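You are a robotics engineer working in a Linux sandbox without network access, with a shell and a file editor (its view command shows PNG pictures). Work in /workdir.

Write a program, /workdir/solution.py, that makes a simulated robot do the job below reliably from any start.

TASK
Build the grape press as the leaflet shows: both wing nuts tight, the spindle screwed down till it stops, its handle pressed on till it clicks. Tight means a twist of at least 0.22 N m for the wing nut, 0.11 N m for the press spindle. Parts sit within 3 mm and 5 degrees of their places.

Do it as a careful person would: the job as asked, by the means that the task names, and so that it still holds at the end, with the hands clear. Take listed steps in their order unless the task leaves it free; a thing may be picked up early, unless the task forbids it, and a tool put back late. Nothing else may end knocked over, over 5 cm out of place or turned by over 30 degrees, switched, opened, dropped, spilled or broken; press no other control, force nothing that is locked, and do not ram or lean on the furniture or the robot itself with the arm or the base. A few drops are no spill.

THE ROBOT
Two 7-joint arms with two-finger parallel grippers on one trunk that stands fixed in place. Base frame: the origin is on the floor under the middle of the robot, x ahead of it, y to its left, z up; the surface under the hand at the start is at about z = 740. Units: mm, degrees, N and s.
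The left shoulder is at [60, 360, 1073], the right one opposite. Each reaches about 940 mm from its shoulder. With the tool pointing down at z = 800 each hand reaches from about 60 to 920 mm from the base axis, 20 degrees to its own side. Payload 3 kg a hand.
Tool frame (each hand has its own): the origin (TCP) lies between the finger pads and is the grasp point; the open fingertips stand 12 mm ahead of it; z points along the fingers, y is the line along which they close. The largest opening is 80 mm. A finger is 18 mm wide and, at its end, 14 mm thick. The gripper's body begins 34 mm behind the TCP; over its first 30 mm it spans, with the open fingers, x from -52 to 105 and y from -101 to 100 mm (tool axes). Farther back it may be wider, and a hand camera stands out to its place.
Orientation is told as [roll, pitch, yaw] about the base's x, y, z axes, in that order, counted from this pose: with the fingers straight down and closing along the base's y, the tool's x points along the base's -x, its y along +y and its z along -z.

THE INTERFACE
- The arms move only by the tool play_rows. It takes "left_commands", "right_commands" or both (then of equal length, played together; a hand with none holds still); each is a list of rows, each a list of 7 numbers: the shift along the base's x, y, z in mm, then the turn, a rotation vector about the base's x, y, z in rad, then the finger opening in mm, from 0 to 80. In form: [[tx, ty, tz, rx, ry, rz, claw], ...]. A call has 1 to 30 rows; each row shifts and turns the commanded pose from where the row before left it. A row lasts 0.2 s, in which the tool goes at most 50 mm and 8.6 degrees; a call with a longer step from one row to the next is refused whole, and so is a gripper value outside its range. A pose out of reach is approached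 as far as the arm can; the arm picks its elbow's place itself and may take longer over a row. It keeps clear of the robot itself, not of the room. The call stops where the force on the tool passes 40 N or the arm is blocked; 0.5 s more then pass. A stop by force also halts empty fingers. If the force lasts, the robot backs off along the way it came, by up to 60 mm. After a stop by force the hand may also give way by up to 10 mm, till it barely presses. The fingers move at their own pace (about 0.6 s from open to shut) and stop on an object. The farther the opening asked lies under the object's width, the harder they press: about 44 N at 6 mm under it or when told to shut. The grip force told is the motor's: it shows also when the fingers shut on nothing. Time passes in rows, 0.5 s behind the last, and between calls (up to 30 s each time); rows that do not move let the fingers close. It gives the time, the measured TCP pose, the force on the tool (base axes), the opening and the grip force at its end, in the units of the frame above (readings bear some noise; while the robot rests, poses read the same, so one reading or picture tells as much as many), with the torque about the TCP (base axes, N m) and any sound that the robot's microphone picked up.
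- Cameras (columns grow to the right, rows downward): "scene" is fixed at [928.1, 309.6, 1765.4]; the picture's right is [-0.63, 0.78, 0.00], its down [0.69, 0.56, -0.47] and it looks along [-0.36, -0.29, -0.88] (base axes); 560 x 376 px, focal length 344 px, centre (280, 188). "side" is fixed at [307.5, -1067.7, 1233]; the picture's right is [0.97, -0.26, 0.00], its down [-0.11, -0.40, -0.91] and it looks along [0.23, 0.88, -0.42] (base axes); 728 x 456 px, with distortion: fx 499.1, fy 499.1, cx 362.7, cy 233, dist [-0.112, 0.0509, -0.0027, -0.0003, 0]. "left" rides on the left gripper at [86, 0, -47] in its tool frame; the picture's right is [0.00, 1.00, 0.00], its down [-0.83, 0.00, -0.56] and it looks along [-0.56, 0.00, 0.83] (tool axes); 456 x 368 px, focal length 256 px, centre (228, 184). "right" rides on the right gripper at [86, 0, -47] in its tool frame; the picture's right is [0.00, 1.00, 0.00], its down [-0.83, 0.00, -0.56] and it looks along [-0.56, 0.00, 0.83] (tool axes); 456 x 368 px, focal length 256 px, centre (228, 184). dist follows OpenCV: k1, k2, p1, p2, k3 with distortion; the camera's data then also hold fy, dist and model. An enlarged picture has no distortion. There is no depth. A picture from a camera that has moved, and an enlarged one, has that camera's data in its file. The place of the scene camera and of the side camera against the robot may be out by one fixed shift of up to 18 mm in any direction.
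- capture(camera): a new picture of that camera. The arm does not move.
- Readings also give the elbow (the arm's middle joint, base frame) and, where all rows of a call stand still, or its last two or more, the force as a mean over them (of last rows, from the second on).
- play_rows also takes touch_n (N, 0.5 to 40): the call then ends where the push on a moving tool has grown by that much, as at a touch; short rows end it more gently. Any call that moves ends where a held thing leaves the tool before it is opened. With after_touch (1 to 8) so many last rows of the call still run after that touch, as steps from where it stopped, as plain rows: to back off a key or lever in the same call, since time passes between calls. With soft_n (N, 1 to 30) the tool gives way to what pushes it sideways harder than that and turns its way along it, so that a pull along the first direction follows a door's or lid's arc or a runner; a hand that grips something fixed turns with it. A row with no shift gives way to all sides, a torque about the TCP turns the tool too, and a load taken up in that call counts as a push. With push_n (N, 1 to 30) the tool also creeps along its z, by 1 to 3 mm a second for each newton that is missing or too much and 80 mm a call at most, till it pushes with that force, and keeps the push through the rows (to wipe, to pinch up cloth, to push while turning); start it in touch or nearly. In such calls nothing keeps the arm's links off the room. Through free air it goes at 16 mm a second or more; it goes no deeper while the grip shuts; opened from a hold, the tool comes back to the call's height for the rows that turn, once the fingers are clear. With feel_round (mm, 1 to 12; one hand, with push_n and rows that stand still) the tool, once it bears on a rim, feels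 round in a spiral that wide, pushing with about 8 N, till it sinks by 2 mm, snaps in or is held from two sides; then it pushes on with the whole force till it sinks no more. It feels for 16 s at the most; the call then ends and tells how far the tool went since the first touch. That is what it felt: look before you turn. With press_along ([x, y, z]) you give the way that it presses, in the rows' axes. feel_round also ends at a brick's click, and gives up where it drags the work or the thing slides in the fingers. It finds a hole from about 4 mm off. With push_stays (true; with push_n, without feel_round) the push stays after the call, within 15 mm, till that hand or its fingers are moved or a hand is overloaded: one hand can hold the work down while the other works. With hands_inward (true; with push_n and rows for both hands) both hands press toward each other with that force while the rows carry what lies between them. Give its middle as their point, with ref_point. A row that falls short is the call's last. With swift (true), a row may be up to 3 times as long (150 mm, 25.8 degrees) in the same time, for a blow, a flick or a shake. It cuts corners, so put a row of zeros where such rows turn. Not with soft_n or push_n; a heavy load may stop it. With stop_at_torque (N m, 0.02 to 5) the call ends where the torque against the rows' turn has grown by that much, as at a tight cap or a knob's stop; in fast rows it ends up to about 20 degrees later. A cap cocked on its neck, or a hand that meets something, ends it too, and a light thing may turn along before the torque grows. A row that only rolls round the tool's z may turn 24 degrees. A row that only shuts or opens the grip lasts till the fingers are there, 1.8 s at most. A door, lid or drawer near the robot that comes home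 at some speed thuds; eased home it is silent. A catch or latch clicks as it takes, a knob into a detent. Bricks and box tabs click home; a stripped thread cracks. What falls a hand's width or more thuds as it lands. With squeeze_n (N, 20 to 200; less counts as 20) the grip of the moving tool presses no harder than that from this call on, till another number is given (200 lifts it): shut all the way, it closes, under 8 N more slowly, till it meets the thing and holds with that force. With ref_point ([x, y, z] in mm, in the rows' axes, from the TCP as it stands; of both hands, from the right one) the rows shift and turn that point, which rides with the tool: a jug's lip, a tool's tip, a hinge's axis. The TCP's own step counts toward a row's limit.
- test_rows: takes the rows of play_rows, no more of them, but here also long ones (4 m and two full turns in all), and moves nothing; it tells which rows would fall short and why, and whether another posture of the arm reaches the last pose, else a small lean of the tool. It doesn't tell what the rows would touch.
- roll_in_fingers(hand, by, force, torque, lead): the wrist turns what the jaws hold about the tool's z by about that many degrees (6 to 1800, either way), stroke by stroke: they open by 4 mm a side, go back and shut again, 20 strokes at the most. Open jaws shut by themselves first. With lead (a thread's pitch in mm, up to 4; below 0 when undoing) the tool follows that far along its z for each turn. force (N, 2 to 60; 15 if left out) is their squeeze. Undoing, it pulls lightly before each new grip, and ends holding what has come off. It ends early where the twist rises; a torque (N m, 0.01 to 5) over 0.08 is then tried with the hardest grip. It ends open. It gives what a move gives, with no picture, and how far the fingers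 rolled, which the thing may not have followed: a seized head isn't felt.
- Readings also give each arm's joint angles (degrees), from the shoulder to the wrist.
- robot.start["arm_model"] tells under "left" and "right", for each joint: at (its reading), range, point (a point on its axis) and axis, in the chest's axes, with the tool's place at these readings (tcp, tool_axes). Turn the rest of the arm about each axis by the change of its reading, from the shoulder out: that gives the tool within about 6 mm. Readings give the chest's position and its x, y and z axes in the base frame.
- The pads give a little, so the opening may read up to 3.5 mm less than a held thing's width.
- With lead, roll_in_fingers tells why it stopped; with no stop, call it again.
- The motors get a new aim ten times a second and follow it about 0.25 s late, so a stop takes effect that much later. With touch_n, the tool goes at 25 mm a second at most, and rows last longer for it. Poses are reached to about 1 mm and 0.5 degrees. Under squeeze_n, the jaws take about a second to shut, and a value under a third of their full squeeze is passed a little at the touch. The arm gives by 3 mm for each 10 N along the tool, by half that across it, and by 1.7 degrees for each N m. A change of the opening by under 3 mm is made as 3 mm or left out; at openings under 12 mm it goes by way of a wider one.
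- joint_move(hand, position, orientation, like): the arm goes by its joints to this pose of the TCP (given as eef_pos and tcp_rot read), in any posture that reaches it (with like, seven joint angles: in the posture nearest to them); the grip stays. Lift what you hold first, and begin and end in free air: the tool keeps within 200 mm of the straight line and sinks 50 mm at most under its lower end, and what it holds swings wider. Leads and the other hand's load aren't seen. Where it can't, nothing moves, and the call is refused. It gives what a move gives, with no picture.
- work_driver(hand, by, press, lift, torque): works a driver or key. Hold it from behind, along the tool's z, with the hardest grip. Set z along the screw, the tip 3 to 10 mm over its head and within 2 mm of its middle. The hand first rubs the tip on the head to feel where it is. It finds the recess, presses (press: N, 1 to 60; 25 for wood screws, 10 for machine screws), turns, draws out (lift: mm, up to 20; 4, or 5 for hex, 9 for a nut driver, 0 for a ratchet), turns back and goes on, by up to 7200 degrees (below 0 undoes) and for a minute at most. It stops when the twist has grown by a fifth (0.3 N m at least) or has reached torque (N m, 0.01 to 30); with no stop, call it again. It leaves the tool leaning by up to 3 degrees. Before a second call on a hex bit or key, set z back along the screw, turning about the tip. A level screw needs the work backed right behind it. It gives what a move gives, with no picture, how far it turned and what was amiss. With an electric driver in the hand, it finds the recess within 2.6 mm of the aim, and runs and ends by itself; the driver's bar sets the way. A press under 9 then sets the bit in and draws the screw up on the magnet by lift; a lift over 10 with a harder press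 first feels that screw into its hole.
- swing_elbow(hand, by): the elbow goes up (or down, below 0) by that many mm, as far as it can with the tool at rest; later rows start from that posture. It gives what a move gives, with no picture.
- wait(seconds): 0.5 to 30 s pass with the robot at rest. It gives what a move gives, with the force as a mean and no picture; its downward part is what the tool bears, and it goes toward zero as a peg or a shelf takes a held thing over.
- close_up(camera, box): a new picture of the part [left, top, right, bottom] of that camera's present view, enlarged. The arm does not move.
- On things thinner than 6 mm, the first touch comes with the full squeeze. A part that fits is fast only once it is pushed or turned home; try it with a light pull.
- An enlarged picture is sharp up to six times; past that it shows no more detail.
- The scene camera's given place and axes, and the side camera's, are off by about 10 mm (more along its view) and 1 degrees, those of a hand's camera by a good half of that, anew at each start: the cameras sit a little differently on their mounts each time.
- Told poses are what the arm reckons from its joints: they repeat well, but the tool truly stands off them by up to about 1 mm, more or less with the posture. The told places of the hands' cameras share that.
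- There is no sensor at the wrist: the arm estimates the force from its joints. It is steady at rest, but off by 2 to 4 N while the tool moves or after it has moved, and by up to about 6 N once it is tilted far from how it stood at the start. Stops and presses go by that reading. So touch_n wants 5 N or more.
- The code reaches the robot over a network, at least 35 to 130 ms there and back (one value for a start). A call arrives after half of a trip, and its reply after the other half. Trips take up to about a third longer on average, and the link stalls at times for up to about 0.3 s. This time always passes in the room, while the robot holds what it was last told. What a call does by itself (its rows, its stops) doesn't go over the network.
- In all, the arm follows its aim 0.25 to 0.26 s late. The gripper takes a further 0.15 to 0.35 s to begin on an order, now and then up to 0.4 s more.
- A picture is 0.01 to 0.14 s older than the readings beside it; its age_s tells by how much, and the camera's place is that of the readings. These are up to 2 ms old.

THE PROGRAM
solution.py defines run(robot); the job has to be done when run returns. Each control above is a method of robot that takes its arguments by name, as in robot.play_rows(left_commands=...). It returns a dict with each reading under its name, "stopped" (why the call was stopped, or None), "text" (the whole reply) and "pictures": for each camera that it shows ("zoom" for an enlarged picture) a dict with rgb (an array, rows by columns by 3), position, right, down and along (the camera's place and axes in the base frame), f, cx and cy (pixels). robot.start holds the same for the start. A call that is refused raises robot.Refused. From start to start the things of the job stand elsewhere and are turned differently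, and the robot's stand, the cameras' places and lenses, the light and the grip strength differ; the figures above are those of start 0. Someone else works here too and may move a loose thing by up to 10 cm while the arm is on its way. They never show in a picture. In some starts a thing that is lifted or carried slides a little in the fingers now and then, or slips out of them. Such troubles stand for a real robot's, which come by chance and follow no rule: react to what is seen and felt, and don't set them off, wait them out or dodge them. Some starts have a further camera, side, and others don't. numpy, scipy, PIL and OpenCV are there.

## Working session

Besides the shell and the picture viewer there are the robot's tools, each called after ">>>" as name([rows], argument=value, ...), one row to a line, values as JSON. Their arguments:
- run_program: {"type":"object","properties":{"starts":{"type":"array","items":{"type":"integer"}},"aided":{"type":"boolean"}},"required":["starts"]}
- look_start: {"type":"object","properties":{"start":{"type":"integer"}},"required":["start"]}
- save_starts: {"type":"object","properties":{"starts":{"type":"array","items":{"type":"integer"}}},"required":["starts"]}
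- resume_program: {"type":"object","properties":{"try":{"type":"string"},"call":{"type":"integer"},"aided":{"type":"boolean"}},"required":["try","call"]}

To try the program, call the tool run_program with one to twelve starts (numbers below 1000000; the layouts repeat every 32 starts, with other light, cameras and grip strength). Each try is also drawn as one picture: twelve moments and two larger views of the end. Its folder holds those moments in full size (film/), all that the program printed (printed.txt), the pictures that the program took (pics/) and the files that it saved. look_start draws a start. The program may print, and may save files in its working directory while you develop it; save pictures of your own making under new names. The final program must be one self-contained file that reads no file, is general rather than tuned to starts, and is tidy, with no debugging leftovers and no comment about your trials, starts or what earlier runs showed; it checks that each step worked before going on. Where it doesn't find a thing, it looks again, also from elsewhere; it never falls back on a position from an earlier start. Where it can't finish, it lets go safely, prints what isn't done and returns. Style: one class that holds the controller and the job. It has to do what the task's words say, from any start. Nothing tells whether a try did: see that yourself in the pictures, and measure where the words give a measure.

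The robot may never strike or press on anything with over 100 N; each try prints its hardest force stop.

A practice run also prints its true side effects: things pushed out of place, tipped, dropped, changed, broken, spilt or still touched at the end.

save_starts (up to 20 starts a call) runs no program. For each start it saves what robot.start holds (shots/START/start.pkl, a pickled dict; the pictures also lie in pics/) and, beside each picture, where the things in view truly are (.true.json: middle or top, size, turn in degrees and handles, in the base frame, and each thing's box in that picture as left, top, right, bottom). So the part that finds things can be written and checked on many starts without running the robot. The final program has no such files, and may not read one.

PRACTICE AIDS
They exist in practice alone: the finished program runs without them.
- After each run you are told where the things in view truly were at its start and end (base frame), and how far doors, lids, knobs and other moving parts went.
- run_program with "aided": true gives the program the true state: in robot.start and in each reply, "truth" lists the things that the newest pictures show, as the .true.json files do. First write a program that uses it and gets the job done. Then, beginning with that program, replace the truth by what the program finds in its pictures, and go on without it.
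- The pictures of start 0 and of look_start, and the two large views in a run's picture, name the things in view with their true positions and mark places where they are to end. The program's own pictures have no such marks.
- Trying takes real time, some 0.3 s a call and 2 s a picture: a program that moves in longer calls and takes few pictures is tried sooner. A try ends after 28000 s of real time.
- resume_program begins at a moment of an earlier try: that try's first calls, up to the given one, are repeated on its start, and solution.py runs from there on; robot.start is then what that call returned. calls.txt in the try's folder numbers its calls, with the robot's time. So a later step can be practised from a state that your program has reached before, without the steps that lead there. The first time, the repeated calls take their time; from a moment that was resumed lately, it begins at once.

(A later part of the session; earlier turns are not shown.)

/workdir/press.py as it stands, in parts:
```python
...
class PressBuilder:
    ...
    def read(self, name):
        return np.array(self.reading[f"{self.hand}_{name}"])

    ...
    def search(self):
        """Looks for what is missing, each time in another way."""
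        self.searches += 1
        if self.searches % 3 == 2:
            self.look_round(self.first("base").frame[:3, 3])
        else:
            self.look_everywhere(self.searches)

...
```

```bash
cd /workdir; cat src/b_shapes.py src/e_arm.py; cat tmp/ed.py tmp/sm.py tmp/x.py tmp/nb.py; grep -n "TROUBLE" runs/035_start116/log.txt runs/035_start109/log.txt | cut -c1-220
```

```text
# The things of the job.  Each has its origin in the middle of its foot and z up.

PAPER, OAK, RED, IRON, BROWN, STEEL, BENCH, ANY = range(8)
BENCH_Z = 740.0
ROD_Y, ROD_STEP, ROD_TOP = 98.0, 114.5, 183.0
PLATEAU_Z, SOCKET_RADIUS, SOCKET_FLOOR = 63.7, 50.0, 42.0
RACK_FLOOR = 12.0


def base_shape():
    pieces = [solid(slab((59.7, 119.8, 16.5), (59.7, 119.8, 34.5)), OAK, 5),
              solid(lathe((72, 34.5), (81, 44), (81, 53)), RED, drawn=False),
              solid(lathe((67.8, 44), (67.8, PLATEAU_Z), sides=8), RED, drawn=False),
              solid(slab((4, 5, 27), (4, 5, 40)) + (-108, 0, 0), RED, drawn=False),
              solid(slab((16, 5, 37), (16, 5, 47)) + (-94, 0, 0), RED, drawn=False),
              outline(lathe((81, 53.3), sides=64), RED, 5), outline(lathe((76.9, 53.3), sides=64), RED, 5),
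              outline(lathe((67.8, PLATEAU_Z), sides=8), RED)]
    for side in (-1, 1):
        rod = (0, side * ROD_Y, 0)
        pieces += [solid(slab((84.7, 19.7, 0), (84.7, 19.7, 16.5)) + (0, side * 90, 0), OAK, 5),
                   solid(lathe((8, 34.5), (8, ROD_STEP)) + rod, ANY),
                   solid(lathe((4, ROD_STEP), (4, ROD_TOP - 1.4), (2.8, ROD_TOP)) + rod, ANY, 2)]
    mouth = slab((8.3, 16.3, PLATEAU_Z))[[0, 1, 3, 2]] + (SOCKET_RADIUS, 0, 0)
    return shape(*pieces, *[outline(carry(turn("z", 22.5 + 45 * k), mouth), RED) for k in range(8)], spacing=4)


def hoop_shape():
    segment = lathe((55.8, 0), (55.8, 16), (60, 0), (60, 16), sides=30).reshape(4, 30, 3)[:, :2].reshape(-1, 3)
    pieces = [solid(carry(turn("z", 12 * k), segment), IRON, drawn=False) for k in range(30)]
    for radius, outward in ((59.9, 1), (55.8, -1)):
        for z, up in ((0.2, -1), (15.8, 1)):
            ring = lathe((radius, z), sides=96)
            edges = [edge_samples(a, b, (0, 0, up), outward * (a + b) * (1, 1, 0), 4)
                     for a, b in zip(ring, np.roll(ring, -1, axis=0))]
            pieces.append(Item(corners=None, paint=IRON, edges=np.vstack(edges)))
    return shape(*pieces, *[solid(slab((4, 11.8, 0.5), (4, 11.8, 15.2)) + (0, side * 70, 0), IRON, 2) for side in (-1, 1)])


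def nut_shape():
    wing = [(7, 1.5), (13.7, 4.5), (19.1, 11.2), (19.1, 17.9), (15.1, 21.1), (10.8, 19), (6.5, 11)]
    return shape(solid(lathe((9, 0), (7.5, 12)), STEEL, 1.5), outline(lathe((4.3, 12)), STEEL),
                 *[solid([(side * x, y, z) for x, z in wing for y in (-2, 2)], STEEL, 1.5) for side in (-1, 1)], spacing=2)


def handle_shape():
    pieces = [solid(lathe((12, 0), (12, 18), (10, 20)), RED, 2)]
    for side in (-1, 1):
        arm = shift(0, 0, 11.7) @ turn("y", 90 * side)
        pieces += [solid(carry(arm, lathe((3.8, 10), (3.8, 42))), RED, 2),
                   solid(carry(arm, lathe((3.8, 42), (7, 45), (7, 52), (3.8, 55))), RED, 2)]
    return shape(*pieces)


def leaflet_shape():
    sheet = carry(turn("y", 29), slab((0.6, 210, 0), (0.6, 210, 300)))
    behind = [(x, y, z) for x, z in ((2, 0), (190, 0), (147, 261)) for y in (-209, 209)]
    return shape(solid(sheet, PAPER, 10), solid(behind, PAPER, drawn=False), spacing=8)


SHAPES = {
    "base": base_shape(),
    "leaflet": leaflet_shape(),
    "rack": shape(solid(slab((98, 63, 0), (98, 63, RACK_FLOOR)), BROWN, 5),
                  *[solid(slab((99, 5, RACK_FLOOR), (99, 5, 27.5)) + (0, y, 0), BROWN, 5) for y in (-53, -27, 27, 53)], spacing=4),
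    "stand": shape(solid(slab((34.8, 34.8, 0), (34.8, 34.8, 12.2)), BROWN), solid(lathe((14, 12.2), (14, 39.5)), BROWN, 2),
                   outline(lathe((8.9, 39.5)), BROWN), outline(lathe((7.5, 38)), BROWN, wall=0.5, lift=1.5)),
    "stave": shape(solid(slab((13.6, 5.6, 0), (15, 7, 1.4), (15, 7, 79)), OAK, 2),
                   solid(slab((15, 3, 79), (15, 3, 90), (12, 1.4, 95)), OAK, 2)),
    "ram": shape(solid(lathe((39, 0), (41, 2), (41, 12), sides=40), OAK), solid(lathe((16, 12), (11, 22)), OAK),
                 solid(lathe((11, 22), (11, 74)), OAK), solid(lathe((12, 74), (12, 82)), STEEL)),
    "hoop": hoop_shape(),
    "sleeve": shape(solid(lathe((10.5, 0), (11.5, 1), (11.5, 35), (10.5, 36)), RED, 2), outline(lathe((5.8, 36)), RED),
                    outline(lathe((4.6, 34.8)), RED, wall=0.5, lift=1.2)),
    "beam": shape(solid(slab((116, 17, 0), (116, 17, 18)), OAK), solid(lathe((13.2, 18), (13.2, 24)), ANY),
                  outline(lathe((8.8, 24)), ANY), *[outline(lathe((4.7, 18)) + (x, 0, 0), ANY) for x in (-ROD_Y, ROD_Y)]),
    "nut": nut_shape(),
    "spindle": shape(solid(lathe((6.7, 0), (6.7, 58)), STEEL, 2), solid(lathe((13.5, 58), (13.5, 74)), STEEL, 2),
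                     solid(lathe((5, 74), (5, 86)), STEEL, 2)),
    "handle": handle_shape(),
}
COUNTS = {"stave": 8, "sleeve": 2, "nut": 2}
FIXTURES = ("base", "leaflet", "rack", "stand")


# The hand and the arm.

DOWN = np.diag([-1.0, 1.0, -1.0, 1.0])
HANDS = ("left", "right")
SIDE = {"left": 1, "right": -1}
CAMERA, SIGHT = np.array([86.0, 0, -47]), np.array([-0.56, 0, 0.83])
# The arm gives by this many degrees for each N m.
GIVE = 1.7


def tool_frame(position, yaw=0.0, pitch=0.0):
    """The tool with its fingers down, pitched and then turned about the upright."""
    return shift(position) @ turn("z", yaw) @ turn("y", pitch) @ DOWN


def tool_for_camera(position, yaw, pitch):
    """The tool's frame that puts its camera at a place."""
    return tool_frame(position, yaw, pitch) @ shift(-CAMERA)


def tool_for_sight(target, distance, yaw, pitch):
    """The tool's frame whose camera looks at a point from a distance."""
    return tool_frame(target, yaw, pitch) @ shift(-CAMERA - distance * SIGHT)


def hand_boxes(opening):
    """The hand as boxes in the tool's frame: lowest and highest corner of each."""
    half = opening / 2
    finger = [((-9, half, -7), (9, half + 14.5, 11.8)), ((-10, half + 2, -16), (10, half + 20, -7)),
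              ((-11, half + 2, -35), (11, half + 26.5, -16))]
    other = [((low[0], -high[1], low[2]), (high[0], -low[1], high[2])) for low, high in finger]
    body = [((-20, -101, -64), (20, 101, -34)), ((-32, -104, -130), (32, 104, -64)), ((-52, -16, -84), (-20, 16, -44)),
            ((73, -14, -85), (110, 14, -48)), ((30, -7, -100), (73, 7, -68)), ((-52, -92, -160), (62, 92, -108)),
            ((-65, -65, -270), (65, 65, -160))]
    return np.array(finger + other + body, float)


def finger_shapes():
    """What one finger hides from the hand's camera, for each side, with the jaws shut."""
    pad = [(x, y, z) for x in (-9.5, 9.5) for y in (0.3, 15) for z in (-7, 11.5)]
    root = [(x, y, z) for x in (-11, 11) for y, z in ((3, -7), (15, -7), (10, -35), (27, -35), (27, -24))]
    return {side: shape(*[solid(np.multiply(part, (1, side, 1)), ANY, drawn=False) for part in (pad, root)], spacing=20)
            for side in (-1, 1)}


FINGERS = finger_shapes()


def box_distance(points, boxes):
    """Distance of the nearest point to each box; below zero inside it."""
    beyond = np.abs(points[:, None] - boxes.mean(axis=1)) - (boxes[:, 1] - boxes[:, 0]) / 2
    return (np.linalg.norm(np.maximum(beyond, 0), axis=2) + np.minimum(beyond.max(axis=2), 0)).min(axis=0, initial=999)


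def box_corners(boxes):
    choice = np.array([(i, j, k) for i in (0, 1) for j in (0, 1) for k in (0, 1)])
    return boxes[:, choice, np.arange(3)]


def arm_of(model, chest):
    tool = shift(np.add(model["tcp"], chest))
    tool[:3, :3] = Rotation.from_matrix(np.transpose(model["tool_axes"])).as_matrix()
    points = np.add(model["point"], chest)
    return Item(at=np.radians(model["at"]), limits=np.radians(model["range"]), points=points, axes=unit(model["axis"]),
                tool=tool, shoulder=points[0])


def arm_pose(arm, joints):
    """At these joint angles (rad): the tool's frame, its Jacobian (in 300 mm and rad), and the joints' points and axes."""
    turns = Rotation.from_rotvec(arm.axes * (joints - arm.at)[:, None]).as_matrix()
    rotation, offset, axes, points = np.eye(3), np.zeros(3), [], []
    for point, axis, step in zip(arm.points, arm.axes, turns):
        axes.append(rotation @ axis)
        points.append(rotation @ point + offset)
        rotation = rotation @ step
        offset = points[-1] - rotation @ point
    frame = shift(rotation @ arm.tool[:3, 3] + offset)
    frame[:3, :3] = rotation @ arm.tool[:3, :3]
    return frame, np.r_[np.cross(axes, frame[:3, 3] - points).T / 300, np.transpose(axes)], points, axes


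def lean_and_yaw(frame):
    """The tool's orientation as a yaw followed by a lean about a level axis (rotation vector)."""
    axis = np.cross((0, 0, -1), frame[:3, 2])
    lean = unit(axis) * np.arctan2(np.linalg.norm(axis), -frame[2, 2])
    return lean, heading(-(spin(-lean) @ frame)[:3, 0])


def bearing(arm, frame):
    """Direction from the shoulder to the wrist."""
    return heading(carry(frame, (0, 0, -207)) - arm.shoulder)


def posture_for(arm, side, frame, margin=6.0):
    """Joint angles (rad) of an easy posture that reaches the frame, or None."""
    if np.linalg.norm(carry(frame, (0, 0, -207)) - arm.shoulder) > 810:
        return None
    toward = bearing(arm, frame)
    roll = wrap(side * (lean_and_yaw(frame)[1] - toward) + 45) - 45
    joints = np.radians([-side * toward, 20, 0, 110, 0, 50, roll])
    low, high = arm.limits[:, 0] + np.radians(margin), arm.limits[:, 1] - np.radians(margin)
    low[3] = np.radians(31)
    for _ in range(40):
        joints = np.clip(joints, low, high)
        now, jacobian = arm_pose(arm, joints)[:2]
        miss = np.r_[(frame[:3, 3] - now[:3, 3]) / 300, rotvec_of(frame @ inverse(now))]
        if np.abs(miss).max() < 0.002:
            return joints
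        step = jacobian.T @ np.linalg.solve(jacobian @ jacobian.T + 0.001 * np.eye(6), miss)
        joints = joints + step / max(1, np.abs(step).max() / 0.4)
    return None


def path(start, end, stride, yaw_near=0.0, arm=None):
    """Frames from start to end, at most a stride and 8 degrees apart: in a straight line, or on an arc
    round an arm's shoulder.  Of the ways to turn, the change of yaw nearest to yaw_near is taken."""
    centre, sweep = (arm.shoulder, wrap(bearing(arm, end) - bearing(arm, start))) if arm else (np.zeros(3), 0.0)
    end = nudged(end, np.radians([0, 0, 0, 0, 0, -sweep]), centre)
    (lean_a, yaw_a), (lean_b, yaw_b) = lean_and_yaw(start), lean_and_yaw(end)
    yaw = yaw_near + wrap(yaw_b - yaw_a - yaw_near)

    def frame_at(t):
        frame = tool_frame((0, 0, 0), yaw_a + t * yaw)
        frame = shift(start[:3, 3] + t * (end[:3, 3] - start[:3, 3])) @ spin(lean_a + t * (lean_b - lean_a)) @ frame
        return nudged(frame, np.radians([0, 0, 0, 0, 0, t * sweep]), centre)

    samples = [frame_at(t) for t in np.linspace(0, 1, 9)]
    pace = max(max(gap_between(a, b) / stride, angle_between(a, b) / 8) for a, b in zip(samples, samples[1:]))
    count = max(1, int(np.ceil(8 * pace)))
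    return [frame_at(k / count) for k in range(1, count + 1)]


def rows_of(start, frames, opening):
    return [[*map(float, b[:3, 3] - a[:3, 3]), *map(float, rotvec_of(b @ inverse(a))), float(opening)]
            for a, b in zip([start] + frames, frames)]
def sub(f, a, b, n=1):
    p='/workdir/src/'+f; s=open(p).read()
    assert s.count(a)>=1, (f, a[:60])
    assert n!=1 or s.count(a)==1, (f, 'many', a[:60])
    open(p,'w').write(s.replace(a,b))
def cut(f, a, b, new):
    """replace from a up to (not including) b"""
    p='/workdir/src/'+f; s=open(p).read()
    i=s.index(a); j=s.index(b,i+1) if b else len(s)
    open(p,'w').write(s[:i]+new+s[j:])
"""sm.py RUNPREFIX [pattern]: summary of logs"""
import sys,glob,re
pat=re.compile(sys.argv[2] if len(sys.argv)>2 else 'TROUBLE|CRASH|Error|FELT|DRAG|gone')
for d in sorted(glob.glob(f'/workdir/runs/{sys.argv[1]}*'),key=lambda d:int(d.split('start')[-1])):
    L=open(d+'/log.txt').read().split('\n'); n=int(d.split('start')[-1])
    print('##',d.split('/')[-1],'L%d'%(n%32),'mounted',sum('MOUNTED' in l for l in L),'|',open(d+'/printed.txt').read().strip()[-80:].replace('\n',' '))
    last=None;k=0;out=0
    for l in L:
        if pat.search(l):
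            l=re.sub(r'stopped in row \d+ \((\w+) hand\): ',r'\1 ',l); l=re.sub(r'(; the commanded pose[^@]*| \(the readings[^@]*)',' ',l)
            key=l.split(' ',2)[-1]
            if key==last: k+=1; continue
            if k: print('   x',k)
            k=0; last=key; out+=1
            if out<=int(sys.argv[3] if len(sys.argv)>3 else 10): print('  ',l[:170])
    if k: print('   x',k)
from loadS import *
np.set_printoptions(suppress=True,linewidth=150)
def load(run,c):
    j=PressBuilder.__new__(PressBuilder); j.__dict__.update(pickle.load(open(f'/workdir/runs/{run}/state/{c}.pkl','rb'))); return j
if __name__=='__main__':
  for run,c in(('029_start54',434),('029_start54',479),('029_start59',363),('029_start58',454)):
    j=load(run,c); t=next(t for t in j.loose if t.kind=='stave'); relief=j.relief(t)
    print(run,c,show(t.frame),t.frame[2,:3].round(2), 'ways',ways_out(t,j.fixed,j.loose))
    print('  picks',[(p.hand[0],round(p.cost,1),round(lean_of(t.frame@p.grip.frame)),p.grip.width,round(p.grip.frame[2,3]),p.grip.mounts) for p in islice(j.picks(t,lambda g:True,relief,ways_out(t,j.fixed,j.loose)),6)])
    rests=[tidied('stave',r) for r in probes_of('stave').rests]
    for rest in rests:
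        picks=list(islice(j.picks(t,lambda grip: lean_of(rest @ grip.frame) < 61 and abs((rest @ grip.frame)[2, 1]) < 0.57,relief,[np.zeros(3)]),12))
        seats=j.bench_seats(t,rest); m=picks and j.best_move('stave',picks,seats,relief)
        print('   rest',rest[2].round(2),len(picks),len(seats),m and round(m.cost))
from x import *
import glob
def before(run,c):
    return load(run,max(s for s in (int(f.split('/')[-1][:-4]) for f in glob.glob(f'/workdir/runs/{run}/state/*.pkl')) if s<=c))
if __name__=='__main__':
  for run,c in (('035_start99',2104),('035_start115',1242),('035_start97',900)):
    j=before(run,c); t=next(t for t in j.loose if t.kind=='nut'); relief=j.relief(t); T=time.time()
    print(run,show(inverse(j.first('base').frame)@t.frame),'base',show(j.first('base').frame),'ways',ways_out(t,j.fixed,j.loose),'ease',j.ease_of(t,j.fixed))
    touches=[(h,round(lean_of(tool)),round(j.hold_cost(h,tool,0,relief),1)) for tool in touches_on(t) for h in HANDS if j.hold_cost(h,tool,0,relief)<np.inf]
    print('  touches',len(list(touches_on(t))),len(touches),touches[:10],'%.0fs'%(time.time()-T))
    for d in ((-45,0),(-75,0),(-110,0),(0,-110),(0,110),(-75,-75)):
        print('   ',d,j.ease_of(Item(kind='nut',frame=shift(*d,0)@t.frame),j.fixed),inside_by(j.bench,skin_of(t)+(*d,0)).min().round())
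runs/035_start116/log.txt:58:307 387 TROUBLE dropped for practice @move_part>move_part
runs/035_start116/log.txt:62:352 439 TROUBLE the fingers missed the stave @move_part>move_part
runs/035_start116/log.txt:75:429 545 TROUBLE the fingers missed the stave @move_part>move_part
runs/035_start116/log.txt:96:527 679 TROUBLE no stave can be picked up @move_part>step
runs/035_start116/log.txt:100:567 725 TROUBLE no stave can be picked up @move_part>step
runs/035_start116/log.txt:104:607 769 TROUBLE no stave can be picked up @move_part>step
runs/035_start116/log.txt:108:647 807 TROUBLE no stave can be picked up @move_part>step
runs/035_start116/log.txt:111:687 850 TROUBLE no stave can be picked up @move_part>step
runs/035_start116/log.txt:115:727 885 TROUBLE no stave can be picked up @move_part>step
runs/035_start116/log.txt:144:1006 1246 TROUBLE the stave is not where it was @move_part>move_part
runs/035_start116/log.txt:231:1416 1853 TROUBLE dropped for practice @move_part>move_part
runs/035_start116/log.txt:279:1794 2445 TROUBLE dropped for practice @move_part>move_part
runs/035_start116/log.txt:307:1953 2684 TROUBLE dropped for practice @move_part>move_part
runs/035_start116/log.txt:312:2008 2748 TROUBLE stopped in row 8 (left hand): the held thing left the tool; the commanded pose is now the measured one @move_part>travel
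runs/035_start109/log.txt:58:320 408 TROUBLE dropped for practice @move_part>move_part
runs/035_start109/log.txt:134:682 938 TROUBLE the sleeve is not where it was @move_part>confirm
runs/035_start109/log.txt:142:741 1015 TROUBLE dropped for practice @move_part>move_part
runs/035_start109/log.txt:198:1071 1530 TROUBLE dropped for practice @move_part>move_part
runs/035_start109/log.txt:248:1372 2020 TROUBLE dropped for practice @move_part>move_part
runs/035_start109/log.txt:254:1420 2078 TROUBLE something is in the way to the handle @move_part>move_part
```

```bash
cd /workdir; ls runs/035_start116 | head -20; cat tmp/k.py; python - <<'E'
import re
for run in ('035_start116','035_start109'):
    for l in open(f'/workdir/runs/{run}/text.txt').read().split('== ')[1:]:
        if re.search('arm|forearm|elbow|link',l) and re.search('touch|lean|press',l): print(run,l[:330].replace('\n',' | '))
E
```

```text
calls.txt
film
film.png
kept
log.txt
pics
printed.txt
solution.py
state
text.txt
trace.txt
"""k.py run call_name ... : overlays of kept views"""
from loadS import *
import glob
ims=[]; run=sys.argv[1]
for a in sys.argv[2:]:
    if '_start' in a: run=a; continue
    for f in sorted(glob.glob(f'/workdir/runs/{run}/kept/{a}_*.pkl' if a.isdigit() else f'/workdir/runs/{run}/kept/{a}.pkl')):
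        views,more,things=pickle.load(open(f,'rb'))
        for v in views:
            sc=456/v.size[0]*float(os.environ.get('S',1))
            if more:
                t,seen=more[:2]
                im=overlay(v,[(SHAPES[t.kind],seen.frame)],[],sc) if not os.environ.get('RAW') else overlay(v,[],[],sc)
            else: im=overlay(v,placed(things),[],sc)
            cv2.putText(im,f.split('/')[-1][:-4],(3,15),0,.5,(255,255,255),1); ims.append(im)
c=int(os.environ.get('C',3))
while len(ims)%c and len(ims)>c: ims.append(ims[0]*0)
cv2.imwrite('/workdir/tmp/m.png',np.vstack([np.hstack(ims[i:i+c]) for i in range(0,len(ims),c)]))
035_start116 772 | left joints allow a turn about the tool's z of: [210.0, -160.0] | the left forearm leant on something, up to 25 N | stops so far: 1 | stopped in row 19 (left hand): the arm was blocked (forearm on something outside); the commanded pose is now the measured one | 
035_start116 823 | left joints allow a turn about the tool's z of: [180.0, -200.0] | the left forearm leant on something, up to 23 N | stops so far: 2 | stopped in row 8 (left hand): the arm was blocked (hand on something outside); the commanded pose is now the measured one | 
035_start116 824 | left joints allow a turn about the tool's z of: [180.0, -190.0] | the left forearm leant on something, up to 9 N | stops so far: 2 | 
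035_start116 867 | left joints allow a turn about the tool's z of: [180.0, -200.0] | the left forearm leant on something, up to 34 N | stops so far: 3 | stopped in row 14 (left hand): the arm was blocked; the commanded pose is now the measured one | 
035_start116 868 | left joints allow a turn about the tool's z of: [180.0, -200.0] | the left forearm leant on something, up to 34 N | stops so far: 4 | stopped in row 8 (left hand): the arm was blocked (hand on something outside); the commanded pose is now the measured one | 
035_start109 1420 | right joints allow a turn about the tool's z of: [120.0, -270.0] | the right forearm leant on something, up to 46 N | hardest press of base, trunk or arm so far: 46 N | stops so far: 1 | stopped in row 10 (right hand): the arm was blocked (forearm on something outside); the commanded pose is now the measured one | 
035_start109 1421 | right joints allow a turn about the tool's z of: [130.0, -270.0] | the right forearm leant on something, up to 5 N | hardest press of base, trunk or arm so far: 46 N | stops so far: 1 | 
035_start109 1422 | right joints allow a turn about the tool's z of: [70.0, -300.0] | hardest press of base, trunk or arm so far: 46 N | stops so far: 1 | 
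035_start109 1428 | right joints allow a turn about the tool's z of: [120.0, -210.0] | hardest press of base, trunk or arm so far: 46 N | stops so far: 1 | 
035_start109 1429 | right joints allow a turn about the tool's z of: [120.0, -210.0] | hardest press of base, trunk or arm so far: 46 N | stops so far: 1 | 
035_start109 1430 | right hand out of reach, approached as far as the arm can: row 1 | hardest press of base, trunk or arm so far: 46 N | stops so far: 1 | 
035_start109 1431 | right joints allow a turn about the tool's z of: [120.0, -210.0] | hardest press of base, trunk or arm so far: 46 N | stops so far: 1 | 
035_start109 1437 | right joints allow a turn about the tool's z of: [170.0, -210.0] | hardest press of base, trunk or arm so far: 46 N | stops so far: 1 | 
035_start109 1438 | right joints allow a turn about the tool's z of: [170.0, -210.0] | hardest press of base, trunk or arm so far: 46 N | stops so far: 1 | 
035_start109 1439 | right hand out of reach, approached as far as the arm can: row 1 | hardest press of base, trunk or arm so far: 46 N | stops so far: 1 | 
035_start109 1440 | right joints allow a turn about the tool's z of: [200.0, -210.0] | hardest press of base, trunk or arm so far: 46 N | stops so far: 1 | 
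035_start109 1446 | right joints allow a turn about the tool's z of: [240.0, -90.0] | hardest press of base, trunk or arm so far: 46 N | stops so far: 1 | 
035_start109 1447 | right joints allow a turn about the tool's z of: [240.0, -90.0] | hardest press of base, trunk or arm so far: 46 N | stops so far: 1 | 
035_start109 1448 | right hand out of reach, approached as far as the arm can: row 1 | hardest press of base, trunk or arm so far: 46 N | stops so far: 1 | 
035_start109 1449 | right joints allow a turn about the tool's z of: [240.0, -90.0] | hardest press of base, trunk or arm so far: 46 N | stops so far: 1 | 
035_start109 1455 | right joints allow a turn about the tool's z of: [260.0, -60.0] | hardest press of base, trunk or arm so far: 46 N | stops so far: 1 | 
035_start109 1461 | right joints allow a turn about the tool's z of: [300.0, -90.0] | hardest press of base, trunk or arm so far: 46 N | stops so far: 1 | 
035_start109 1464 | right joints allow a turn about the tool's z of: [150.0, -210.0] | hardest press of base, trunk or arm so far: 46 N | stops so far: 1 | 
035_start109 1467 | right joints allow a turn about the tool's z of: [30.0, -310.0] | hardest press of base, trunk or arm so far: 46 N | stops so far: 1 | 
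035_start109 1468 | right joints allow a turn about the tool's z of: [30.0, -310.0] | hardest press of base, trunk or arm so far: 46 N | stops so far: 1 | 
035_start109 1469 | right hand out of reach, approached as far as the arm can: row 1 | hardest press of base, trunk or arm so far: 46 N | stops so far: 1 | 
035_start109 1470 | right joints allow a turn about the tool's z of: [30.0, -310.0] | hardest press of base, trunk or arm so far: 46 N | stops so far: 1 | 
035_start109 1473 | right joints allow a turn about the tool's z of: [250.0, -150.0] | hardest press of base, trunk or arm so far: 46 N | stops so far: 1 | 
035_start109 1474 | right joints allow a turn about the tool's z of: [310.0, -80.0] | hardest press of base, trunk or arm so far: 46 N | stops so far: 1 | 
035_start109 1477 | right joints allow a turn about the tool's z of: [300.0, -90.0] | hardest press of base, trunk or arm so far: 46 N | stops so far: 1 | 
035_start109 1478 | right joints allow a turn about the tool's z of: [300.0, -90.0] | hardest press of base, trunk or arm so far: 46 N | stops so far: 1 | 
035_start109 1479 | right joints allow a turn about the tool's z of: [310.0, -90.0] | hardest press of base, trunk or arm so far: 46 N | stops so far: 1 | 
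035_start109 1480 | right joints allow a turn about the tool's z of: [310.0, -80.0] | hardest press of base, trunk or arm so far: 46 N | stops so far: 1 | 
035_start109 1483 | right joints allow a turn about the tool's z of: [310.0, -100.0] | hardest press of base, trunk or arm so far: 46 N | stops so far: 1 | 
035_start109 1484 | right joints allow a turn about the tool's z of: [320.0, -100.0] | hardest press of base, trunk or arm so far: 46 N | stops so far: 1 | 
035_start109 1485 | right joints allow a turn about the tool's z of: [320.0, -100.0] | hardest press of base, trunk or arm so far: 46 N | stops so far: 1 | 
035_start109 1488 | right joints allow a turn about the tool's z of: [320.0, -90.0] | hardest press of base, trunk or arm so far: 46 N | stops so far: 1 | 
035_start109 1489 | right joints allow a turn about the tool's z of: [320.0, -90.0] | hardest press of base, trunk or arm so far: 46 N | stops so far: 1 | 
035_start109 1490 | right joints allow a turn about the tool's z of: [320.0, -90.0] | hardest press of base, trunk or arm so far: 46 N | stops so far: 1 | 
035_start109 1491 | right joints allow a turn about the tool's z of: [320.0, -90.0] | hardest press of base, trunk or arm so far: 46 N | stops so far: 1 | 
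035_start109 1492 | right joints allow a turn about the tool's z of: [310.0, -90.0] | hardest press of base, trunk or arm so far: 46 N | stops so far: 1 | 
035_start109 1493 | right joints allow a turn about the tool's z of: [300.0, -70.0] | hardest press of base, trunk or arm so far: 46 N | stops so far: 1 | 
035_start109 1499 | right joints allow a turn about the tool's z of: [220.0, -130.0] | hardest press of base, trunk or arm so far: 46 N | stops so far: 1 | 
035_start109 1505 | right joints allow a turn about the tool's z of: [190.0, -150.0] | hardest press of base, trunk or arm so far: 46 N | stops so far: 1 | 
035_start109 1511 | right joints allow a turn about the tool's z of: [130.0, -210.0] | hardest press of base, trunk or arm so far: 46 N | stops so far: 1 | 
035_start109 1517 | right joints allow a turn about the tool's z of: [50.0, -320.0] | hardest press of base, trunk or arm so far: 46 N | stops so far: 1 | 
035_start109 1523 | right joints allow a turn about the tool's z of: [60.0, -320.0] | hardest press of base, trunk or arm so far: 46 N | stops so far: 1 | 
035_start109 1526 | right joints allow a turn about the tool's z of: [140.0, -220.0] | hardest press of base, trunk or arm so far: 46 N | stops so far: 1 | 
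035_start109 1529 | right joints allow a turn about the tool's z of: [300.0, -90.0] | hardest press of base, trunk or arm so far: 46 N | stops so far: 1 | 
035_start109 1530 | right joints allow a turn about the tool's z of: [300.0, -90.0] | hardest press of base, trunk or arm so far: 46 N | stops so far: 1 | 
035_start109 1531 | right hand out of reach, approached as far as the arm can: row 1 | hardest press of base, trunk or arm so far: 46 N | stops so far: 1 | 
035_start109 1532 | right joints allow a turn about the tool's z of: [300.0, -90.0] | hardest press of base, trunk or arm so far: 46 N | stops so far: 1 | 
035_start109 1535 | right joints allow a turn about the tool's z of: [90.0, -280.0] | hardest press of base, trunk or arm so far: 46 N | stops so far: 1 | 
035_start109 1538 | right joints allow a turn about the tool's z of: [90.0, -290.0] | hardest press of base, trunk or arm so far: 46 N | stops so far: 1 | 
035_start109 1539 | right joints allow a turn about the tool's z of: [90.0, -290.0] | hardest press of base, trunk or arm so far: 46 N | stops so far: 1 | 
035_start109 1540 | right joints allow a turn about the tool's z of: [90.0, -290.0] | hardest press of base, trunk or arm so far: 46 N | stops so far: 1 | 
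035_start109 1541 | right joints allow a turn about the tool's z of: [90.0, -280.0] | hardest press of base, trunk or arm so far: 46 N | stops so far: 1 | 
035_start109 1544 | right joints allow a turn about the tool's z of: [190.0, -170.0] | hardest press of base, trunk or arm so far: 46 N | stops so far: 1 | 
035_start109 1545 | right joints allow a turn about the tool's z of: [190.0, -170.0] | hardest press of base, trunk or arm so far: 46 N | stops so far: 1 | 
035_start109 1546 | right joints allow a turn about the tool's z of: [190.0, -170.0] | hardest press of base, trunk or arm so far: 46 N | stops so far: 1 | 
035_start109 1549 | right joints allow a turn about the tool's z of: [190.0, -170.0] | hardest press of base, trunk or arm so far: 46 N | stops so far: 1 | 
035_start109 1550 | right joints allow a turn about the tool's z of: [190.0, -170.0] | hardest press of base, trunk or arm so far: 46 N | stops so far: 1 | 
035_start109 1551 | right joints allow a turn about the tool's z of: [190.0, -170.0] | hardest press of base, trunk or arm so far: 46 N | stops so far: 1 | 
035_start109 1552 | right joints allow a turn about the tool's z of: [180.0, -160.0] | hardest press of base, trunk or arm so far: 46 N | stops so far: 1 | 
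035_start109 1553 | right joints allow a turn about the tool's z of: [180.0, -170.0] | hardest press of base, trunk or arm so far: 46 N | stops so far: 1 | 
035_start109 1554 | right joints allow a turn about the tool's z of: [300.0, -60.0] | hardest press of base, trunk or arm so far: 46 N | stops so far: 1 | 
035_start109 1555 | right joints allow a turn about the tool's z of: [300.0, -60.0] | hardest press of base, trunk or arm so far: 46 N | stops so far: 1 | 
035_start109 1556 | right hand out of reach, approached as far as the arm can: row 1 | hardest press of base, trunk or arm so far: 46 N | stops so far: 1 | 
035_start109 1557 | right joints allow a turn about the tool's z of: [320.0, -40.0] | hardest press of base, trunk or arm so far: 46 N | stops so far: 1 | 
035_start109 1563 | right joints allow a turn about the tool's z of: [260.0, -90.0] | hardest press of base, trunk or arm so far: 46 N | stops so far: 1 | 
035_start109 1569 | right joints allow a turn about the tool's z of: [230.0, -130.0] | hardest press of base, trunk or arm so far: 46 N | stops so far: 1 | 
035_start109 1575 | right joints allow a turn about the tool's z of: [60.0, -260.0] | hardest press of base, trunk or arm so far: 46 N | stops so far: 1 | 
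035_start109 1581 | right joints allow a turn about the tool's z of: [40.0, -300.0] | hardest press of base, trunk or arm so far: 46 N | stops so far: 1 | 
035_start109 1582 | right joints allow a turn about the tool's z of: [40.0, -300.0] | hardest press of base, trunk or arm so far: 46 N | stops so far: 1 | 
035_start109 1583 | right hand out of reach, approached as far as the arm can: row 1 | hardest press of base, trunk or arm so far: 46 N | stops so far: 1 | 
035_start109 1584 | right joints allow a turn about the tool's z of: [40.0, -300.0] | hardest press of base, trunk or arm so far: 46 N | stops so far: 1 | 
035_start109 1590 | right joints allow a turn about the tool's z of: [50.0, -330.0] | hardest press of base, trunk or arm so far: 46 N | stops so far: 1 | 
035_start109 1593 | right joints allow a turn about the tool's z of: [130.0, -230.0] | hardest press of base, trunk or arm so far: 46 N | stops so far: 1 | 
035_start109 1596 | right joints allow a turn about the tool's z of: [290.0, -100.0] | hardest press of base, trunk or arm so far: 46 N | stops so far: 1 | 
035_start109 1597 | right joints allow a turn about the tool's z of: [290.0, -100.0] | hardest press of base, trunk or arm so far: 46 N | stops so far: 1 | 
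035_start109 1598 | right hand out of reach, approached as far as the arm can: row 1 | hardest press of base, trunk or arm so far: 46 N | stops so far: 1 | 
035_start109 1599 | right joints allow a turn about the tool's z of: [290.0, -100.0] | hardest press of base, trunk or arm so far: 46 N | stops so far: 1 | 
035_start109 1602 | right joints allow a turn about the tool's z of: [250.0, -210.0] | hardest press of base, trunk or arm so far: 46 N | stops so far: 1 | 
035_start109 1605 | right joints allow a turn about the tool's z of: [290.0, -230.0] | hardest press of base, trunk or arm so far: 46 N | stops so far: 1 | 
035_start109 1606 | right joints allow a turn about the tool's z of: [290.0, -230.0] | hardest press of base, trunk or arm so far: 46 N | stops so far: 1 | 
< truncated lines 115-125 >
...| hardest press of base, trunk or arm so far: 46 N | stops so far: 1 | 
035_start109 1622 | right joints allow a turn about the tool's z of: [200.0, -160.0] | hardest press of base, trunk or arm so far: 46 N | stops so far: 1 | 
035_start109 1623 | right joints allow a turn about the tool's z of: [200.0, -170.0] | hardest press of base, trunk or arm so far: 46 N | stops so far: 1 | 
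035_start109 1624 | right joints allow a turn about the tool's z of: [280.0, -70.0] | hardest press of base, trunk or arm so far: 46 N | stops so far: 1 | 
035_start109 1625 | right joints allow a turn about the tool's z of: [280.0, -70.0] | hardest press of base, trunk or arm so far: 46 N | stops so far: 1 | 
035_start109 1626 | right hand out of reach, approached as far as the arm can: row 1 | hardest press of base, trunk or arm so far: 46 N | stops so far: 1 | 
035_start109 1627 | right joints allow a turn about the tool's z of: [280.0, -70.0] | hardest press of base, trunk or arm so far: 46 N | stops so far: 1 | 
035_start109 1633 | right joints allow a turn about the tool's z of: [240.0, -120.0] | hardest press of base, trunk or arm so far: 46 N | stops so far: 1 | 
035_start109 1639 | right joints allow a turn about the tool's z of: [180.0, -150.0] | hardest press of base, trunk or arm so far: 46 N | stops so far: 1 | 
035_start109 1645 | right joints allow a turn about the tool's z of: [130.0, -210.0] | hardest press of base, trunk or arm so far: 46 N | stops so far: 1 | 
035_start109 1651 | right joints allow a turn about the tool's z of: [40.0, -320.0] | hardest press of base, trunk or arm so far: 46 N | stops so far: 1 | 
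035_start109 1657 | right joints allow a turn about the tool's z of: [30.0, -350.0] | hardest press of base, trunk or arm so far: 46 N | stops so far: 1 | 
035_start109 1660 | right joints allow a turn about the tool's z of: [130.0, -230.0] | hardest press of base, trunk or arm so far: 46 N | stops so far: 1 | 
035_start109 1661 | right joints allow a turn about the tool's z of: [130.0, -230.0] | hardest press of base, trunk or arm so far: 46 N | stops so far: 1 | 
035_start109 1664 | right joints allow a turn about the tool's z of: [310.0, -100.0] | hardest press of base, trunk or arm so far: 46 N | stops so far: 1 | 
035_start109 1665 | right joints allow a turn about the tool's z of: [310.0, -100.0] | hardest press of base, trunk or arm so far: 46 N | stops so far: 1 | 
035_start109 1666 | right hand out of reach, approached as far as the arm can: row 1 | hardest press of base, trunk or arm so far: 46 N | stops so far: 1 | 
035_start109 1667 | right joints allow a turn about the tool's z of: [310.0, -90.0] | hardest press of base, trunk or arm so far: 46 N | stops so far: 1 | 
035_start109 1670 | right joints allow a turn about the tool's z of: [200.0, -200.0] | hardest press of base, trunk or arm so far: 46 N | stops so far: 1 | 
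035_start109 1673 | right joints allow a turn about the tool's z of: [200.0, -200.0] | hardest press of base, trunk or arm so far: 46 N | stops so far: 1 | 
035_start109 1674 | right joints allow a turn about the tool's z of: [200.0, -200.0] | hardest press of base, trunk or arm so far: 46 N | stops so far: 1 | 
035_start109 1675 | right joints allow a turn about the tool's z of: [200.0, -200.0] | hardest press of base, trunk or arm so far: 46 N | stops so far: 1 | 
035_start109 1676 | right joints allow a turn about the tool's z of: [200.0, -200.0] | hardest press of base, trunk or arm so far: 46 N | stops so far: 1 | 
035_start109 1678 | right joints allow a turn about the tool's z of: [170.0, -180.0] | hardest press of base, trunk or arm so far: 46 N | stops so far: 1 | 
035_start109 1679 | right joints allow a turn about the tool's z of: [170.0, -180.0] | hardest press of base, trunk or arm so far: 46 N | stops so far: 1 | 
035_start109 1680 | right joints allow a turn about the tool's z of: [170.0, -180.0] | hardest press of base, trunk or arm so far: 46 N | stops so far: 1 | 
035_start109 1682 | right joints allow a turn about the tool's z of: [170.0, -180.0] | hardest press of base, trunk or arm so far: 46 N | stops so far: 1 | 
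035_start109 1683 | right joints allow a turn about the tool's z of: [170.0, -180.0] | hardest press of base, trunk or arm so far: 46 N | stops so far: 1 | 
035_start109 1684 | right joints allow a turn about the tool's z of: [170.0, -180.0] | hardest press of base, trunk or arm so far: 46 N | stops so far: 1 | 
035_start109 1685 | right joints allow a turn about the tool's z of: [170.0, -180.0] | hardest press of base, trunk or arm so far: 46 N | stops so far: 1 | 
035_start109 1686 | right joints allow a turn about the tool's z of: [170.0, -180.0] | hardest press of base, trunk or arm so far: 46 N | stops so far: 1 | 
035_start109 1687 | right joints allow a turn about the tool's z of: [30.0, -330.0] | hardest press of base, trunk or arm so far: 46 N | stops so far: 1 | 
035_start109 1693 | right joints allow a turn about the tool's z of: [30.0, -310.0] | hardest press of base, trunk or arm so far: 46 N | stops so far: 1 | 
035_start109 1699 | right joints allow a turn about the tool's z of: [120.0, -230.0] | hardest press of base, trunk or arm so far: 46 N | stops so far: 1 | 
035_start109 1705 | right joints allow a turn about the tool's z of: [200.0, -140.0] | hardest press of base, trunk or arm so far: 46 N | stops so far: 1 | 
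035_start109 1711 | right joints allow a turn about the tool's z of: [280.0, -80.0] | hardest press of base, trunk or arm so far: 46 N | stops so far: 1 | 
035_start109 1712 | right joints allow a turn about the tool's z of: [280.0, -80.0] | hardest press of base, trunk or arm so far: 46 N | stops so far: 1 | 
035_start109 1713 | right hand out of reach, approached as far as the arm can: row 1 | hardest press of base, trunk or arm so far: 46 N | stops so far: 1 | 
035_start109 1714 | right joints allow a turn about the tool's z of: [280.0, -80.0] | hardest press of base, trunk or arm so far: 46 N | stops so far: 1 | 
035_start109 1720 | right joints allow a turn about the tool's z of: [290.0, -100.0] | hardest press of base, trunk or arm so far: 46 N | stops so far: 1 | 
035_start109 1721 | right joints allow a turn about the tool's z of: [290.0, -100.0] | hardest press of base, trunk or arm so far: 46 N | stops so far: 1 | 
035_start109 1722 | right hand out of reach, approached as far as the arm can: row 1 | hardest press of base, trunk or arm so far: 46 N | stops so far: 1 | 
035_start109 1723 | right joints allow a turn about the tool's z of: [290.0, -100.0] | hardest press of base, trunk or arm so far: 46 N | stops so far: 1 | 
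035_start109 1726 | right joints allow a turn about the tool's z of: [130.0, -230.0] | hardest press of base, trunk or arm so far: 46 N | stops so far: 1 | 
035_start109 1729 | right joints allow a turn about the tool's z of: [50.0, -330.0] | hardest press of base, trunk or arm so far: 46 N | stops so far: 1 | 
035_start109 1730 | right joints allow a turn about the tool's z of: [50.0, -330.0] | hardest press of base, trunk or arm so far: 46 N | stops so far: 1 | 
035_start109 1731 | right hand out of reach, approached as far as the arm can: row 1 | hardest press of base, trunk or arm so far: 46 N | stops so far: 1 | 
035_start109 1732 | right joints allow a turn about the tool's z of: [50.0, -330.0] | hardest press of base, trunk or arm so far: 46 N | stops so far: 1 | 
035_start109 1735 | right joints allow a turn about the tool's z of: [170.0, -210.0] | hardest press of base, trunk or arm so far: 46 N | stops so far: 1 | 
035_start109 1738 | right joints allow a turn about the tool's z of: [170.0, -210.0] | hardest press of base, trunk or arm so far: 46 N | stops so far: 1 | 
035_start109 1739 | right joints allow a turn about the tool's z of: [170.0, -210.0] | hardest press of base, trunk or arm so far: 46 N | stops so far: 1 | 
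035_start109 1740 | right joints allow a turn about the tool's z of: [170.0, -210.0] | hardest press of base, trunk or arm so far: 46 N | stops so far: 1 | 
035_start109 1741 | right joints allow a turn about the tool's z of: [170.0, -210.0] | hardest press of base, trunk or arm so far: 46 N | stops so far: 1 | 
035_start109 1743 | right joints allow a turn about the tool's z of: [150.0, -240.0] | hardest press of base, trunk or arm so far: 46 N | stops so far: 1 | 
035_start109 1744 | right joints allow a turn about the tool's z of: [150.0, -240.0] | hardest press of base, trunk or arm so far: 46 N | stops so far: 1 | 
035_start109 1745 | right joints allow a turn about the tool's z of: [150.0, -240.0] | hardest press of base, trunk or arm so far: 46 N | stops so far: 1 | 
035_start109 1747 | right joints allow a turn about the tool's z of: [150.0, -240.0] | hardest press of base, trunk or arm so far: 46 N | stops so far: 1 | 
035_start109 1748 | right joints allow a turn about the tool's z of: [150.0, -230.0] | hardest press of base, trunk or arm so far: 46 N | stops so far: 1 | 
035_start109 1749 | right joints allow a turn about the tool's z of: [150.0, -230.0] | hardest press of base, trunk or arm so far: 46 N | stops so far: 1 | 
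035_start109 1750 | right joints allow a turn about the tool's z of: [150.0, -230.0] | hardest press of base, trunk or arm so far: 46 N | stops so far: 1 | 
035_start109 1751 | right joints allow a turn about the tool's z of: [150.0, -240.0] | hardest press of base, trunk or arm so far: 46 N | stops so far: 1 | 
035_start109 1752 | right joints allow a turn about the tool's z of: [150.0, -240.0] | hardest press of base, trunk or arm so far: 46 N | stops so far: 1 | 
035_start109 1753 | right joints allow a turn about the tool's z of: [40.0, -320.0] | hardest press of base, trunk or arm so far: 46 N | stops so far: 1 | 
035_start109 1759 | right joints allow a turn about the tool's z of: [130.0, -210.0] | hardest press of base, trunk or arm so far: 46 N | stops so far: 1 | 
035_start109 1765 | right joints allow a turn about the tool's z of: [190.0, -160.0] | hardest press of base, trunk or arm so far: 46 N | stops so far: 1 | 
035_start109 1766 | right joints allow a turn about the tool's z of: [190.0, -160.0] | hardest press of base, trunk or arm so far: 46 N | stops so far: 1 | 
035_start109 1772 | right joints allow a turn about the tool's z of: [210.0, -130.0] | hardest press of base, trunk or arm so far: 46 N | stops so far: 1 | 
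035_start109 1778 | right joints allow a turn about the tool's z of: [280.0, -70.0] | hardest press of base, trunk or arm so far: 46 N | stops so far: 1 | 
035_start109 1779 | right joints allow a turn about the tool's z of: [280.0, -70.0] | hardest press of base, trunk or arm so far: 46 N | stops so far: 1 | 
035_start109 1780 | right hand out of reach, approached as far as the arm can: row 1 | hardest press of base, trunk or arm so far: 46 N | stops so far: 1 | 
035_start109 1781 | right joints allow a turn about the tool's z of: [280.0, -70.0] | hardest press of base, trunk or arm so far: 46 N | stops so far: 1 | 
035_start109 1787 | right joints allow a turn about the tool's z of: [130.0, -260.0] | hardest press of base, trunk or arm so far: 46 N | stops so far: 1 | 
035_start109 1790 | right joints allow a turn about the tool's z of: [130.0, -260.0] | hardest press of base, trunk or arm so far: 46 N | stops so far: 1 | 
035_start109 1791 | right joints allow a turn about the tool's z of: [130.0, -260.0] | hardest press of base, trunk or arm so far: 46 N | stops so far: 1 | 
035_start109 1792 | right joints allow a turn about the tool's z of: [130.0, -260.0] | hardest press of base, trunk or arm so far: 46 N | stops so far: 1 | 
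035_start109 1793 | right joints allow a turn about the tool's z of: [130.0, -260.0] | hardest press of base, trunk or arm so far: 46 N | stops so far: 1 | 
035_start109 1794 | right joints allow a turn about the tool's z of: [130.0, -260.0] | hardest press of base, trunk or arm so far: 46 N | stops so far: 1 | 
035_start109 1797 | right joints allow a turn about the tool's z of: [180.0, -150.0] | hardest press of base, trunk or arm so far: 46 N | stops so far: 1 | 
035_start109 1798 | right joints allow a turn about the tool's z of: [180.0, -150.0] | hardest press of base, trunk or arm so far: 46 N | stops so far: 1 | 
035_start109 1799 | right joints allow a turn about the tool's z of: [180.0, -150.0] | hardest press of base, trunk or arm so far: 46 N | stops so far: 1 | 
035_start109 1803 | right joints allow a turn about the tool's z of: [180.0, -150.0] | hardest press of base, trunk or arm so far: 46 N | stops so far: 1 | 
035_start109 1804 | right joints allow a turn about the tool's z of: [180.0, -150.0] | hardest press of base, trunk or arm so far: 46 N | stops so far: 1 | 
035_start109 1805 | right joints allow a turn about the tool's z of: [180.0, -150.0] | hardest press of base, trunk or arm so far: 46 N | stops so far: 1 | 
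035_start109 1806 | right joints allow a turn about the tool's z of: [180.0, -150.0] | hardest press of base, trunk or arm so far: 46 N | stops so far: 1 | 
035_start109 1807 | right joints allow a turn about the tool's z of: [180.0, -150.0] | hardest press of base, trunk or arm so far: 46 N | stops so far: 1 | 
035_start109 1810 | right joints allow a turn about the tool's z of: [180.0, -150.0] | hardest press of base, trunk or arm so far: 46 N | stops so far: 1 | 
035_start109 1811 | right joints allow a turn about the tool's z of: [180.0, -150.0] | hardest press of base, trunk or arm so far: 46 N | stops so far: 1 | 
035_start109 1812 | right joints allow a turn about the tool's z of: [180.0, -150.0] | hardest press of base, trunk or arm so far: 46 N | stops so far: 1 | 
035_start109 1813 | right joints allow a turn about the tool's z of: [180.0, -150.0] | hardest press of base, trunk or arm so far: 46 N | stops so far: 1 | 
035_start109 1814 | right joints allow a turn about the tool's z of: [180.0, -150.0] | heard: snap | hardest press of base, trunk or arm so far: 46 N | stops so far: 1 | 
035_start109 1815 | right joints allow a turn about the tool's z of: [180.0, -150.0] | hardest press of base, trunk or arm so far: 46 N | stops so far: 1 | 
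035_start109 1816 | right joints allow a turn about the tool's z of: [240.0, -210.0] | hardest press of base, trunk or arm so far: 46 N | stops so far: 1 | 
035_start109 1817 | right joints allow a turn about the tool's z of: [240.0, -210.0] | hardest press of base, trunk or arm so far: 46 N | stops so far: 1 | 
035_start109 1818 | right joints allow a turn about the tool's z of: [240.0, -210.0] | hardest press of base, trunk or arm so far: 46 N | stops so far: 1 | 
035_start109 1819 | right hand out of reach, approached as far as the arm can: row 1 | hardest press of base, trunk or arm so far: 46 N | stops so far: 1 | 
035_start109 1820 | right joints allow a turn about the tool's z of: [240.0, -210.0] | hardest press of base, trunk or arm so far: 46 N | stops so far: 1 | 
```

```bash
cd /workdir/tmp; export OMP_NUM_THREADS=1; python fa.py 035_start116 772 823 867 2>&1 | cut -c1-170; python fa.py 035_start109 1420 | cut -c1-170; grep -h -c "leant" ../runs/0[23]*/text.txt | sort | uniq -c | head; grep -l "leant" ../runs/*/text.txt
```

```text
772 left [ 23.  65.  -7.  67.  20.  30. -24.] easy [ 16.  65.   3.  68.   4.  29. -16.] wrist [687. 147. 939.] elbow [ 359.  244. 1132.]
    real headroom -9 [645.  95. 917.] ball 1 h3 -31
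    easy headroom 14 [637. 104. 940.] ball 1 h3 -36
    base nearest 1 [639. 101. 922.] back 15 inward 48 other -47
    leaflet nearest 212 [920. 159. 808.] back -253 inward -58 other 62
823 left [  4.  67.  22.  70.  18.  21. -67.] easy [  6.  66.  20.  70.  23.  22. -69.] wrist [681. 161. 924.] elbow [ 378.  307. 1126.]
    real headroom 8 [636. 102. 934.] ball 2 h3 -20
    easy headroom 11 [639.  99. 937.] ball 2 h3 -17
    base nearest 11 [637. 101. 923.] back 4 inward 49 other -56
    leaflet nearest 209 [911. 172. 792.] back -228 inward -72 other 114
867 left [  1.  69.  26.  69.   9.  22. -62.] easy [  6.  67.  19.  68.  22.  23. -69.] wrist [685. 169. 918.] elbow [ 381.  318. 1117.]
    real headroom 40 [632.  98. 966.] ball 3 h3 -27
    easy headroom 8 [642. 101. 934.] ball 2 h3 -20
    base nearest 8 [636. 102. 922.] back 5 inward 62 other -55
    leaflet nearest 202 [906. 185. 784.] back -220 inward -93 other 101
1420 right [ 18.  35. -13. 118.  -7.  36.  35.] easy [ 11.  34.  -6. 118. -14.  37.  39.] wrist [ 555. -308.  987.] elbow [ 301. -301. 1286.]
    real headroom 14 [ 516. -200.  947.] ball 2 h3 -13
    easy headroom 19 [ 536. -222.  929.] ball 2 h3 -11
    base nearest 13 [ 538. -202.  922.] back -43 inward 117 other 13
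    leaflet nearest 324 [826. -56. 812.] back -269 inward 210 other -226
     62 0
      1 2
      1 5
../runs/035_start109/text.txt
../runs/035_start116/text.txt
```

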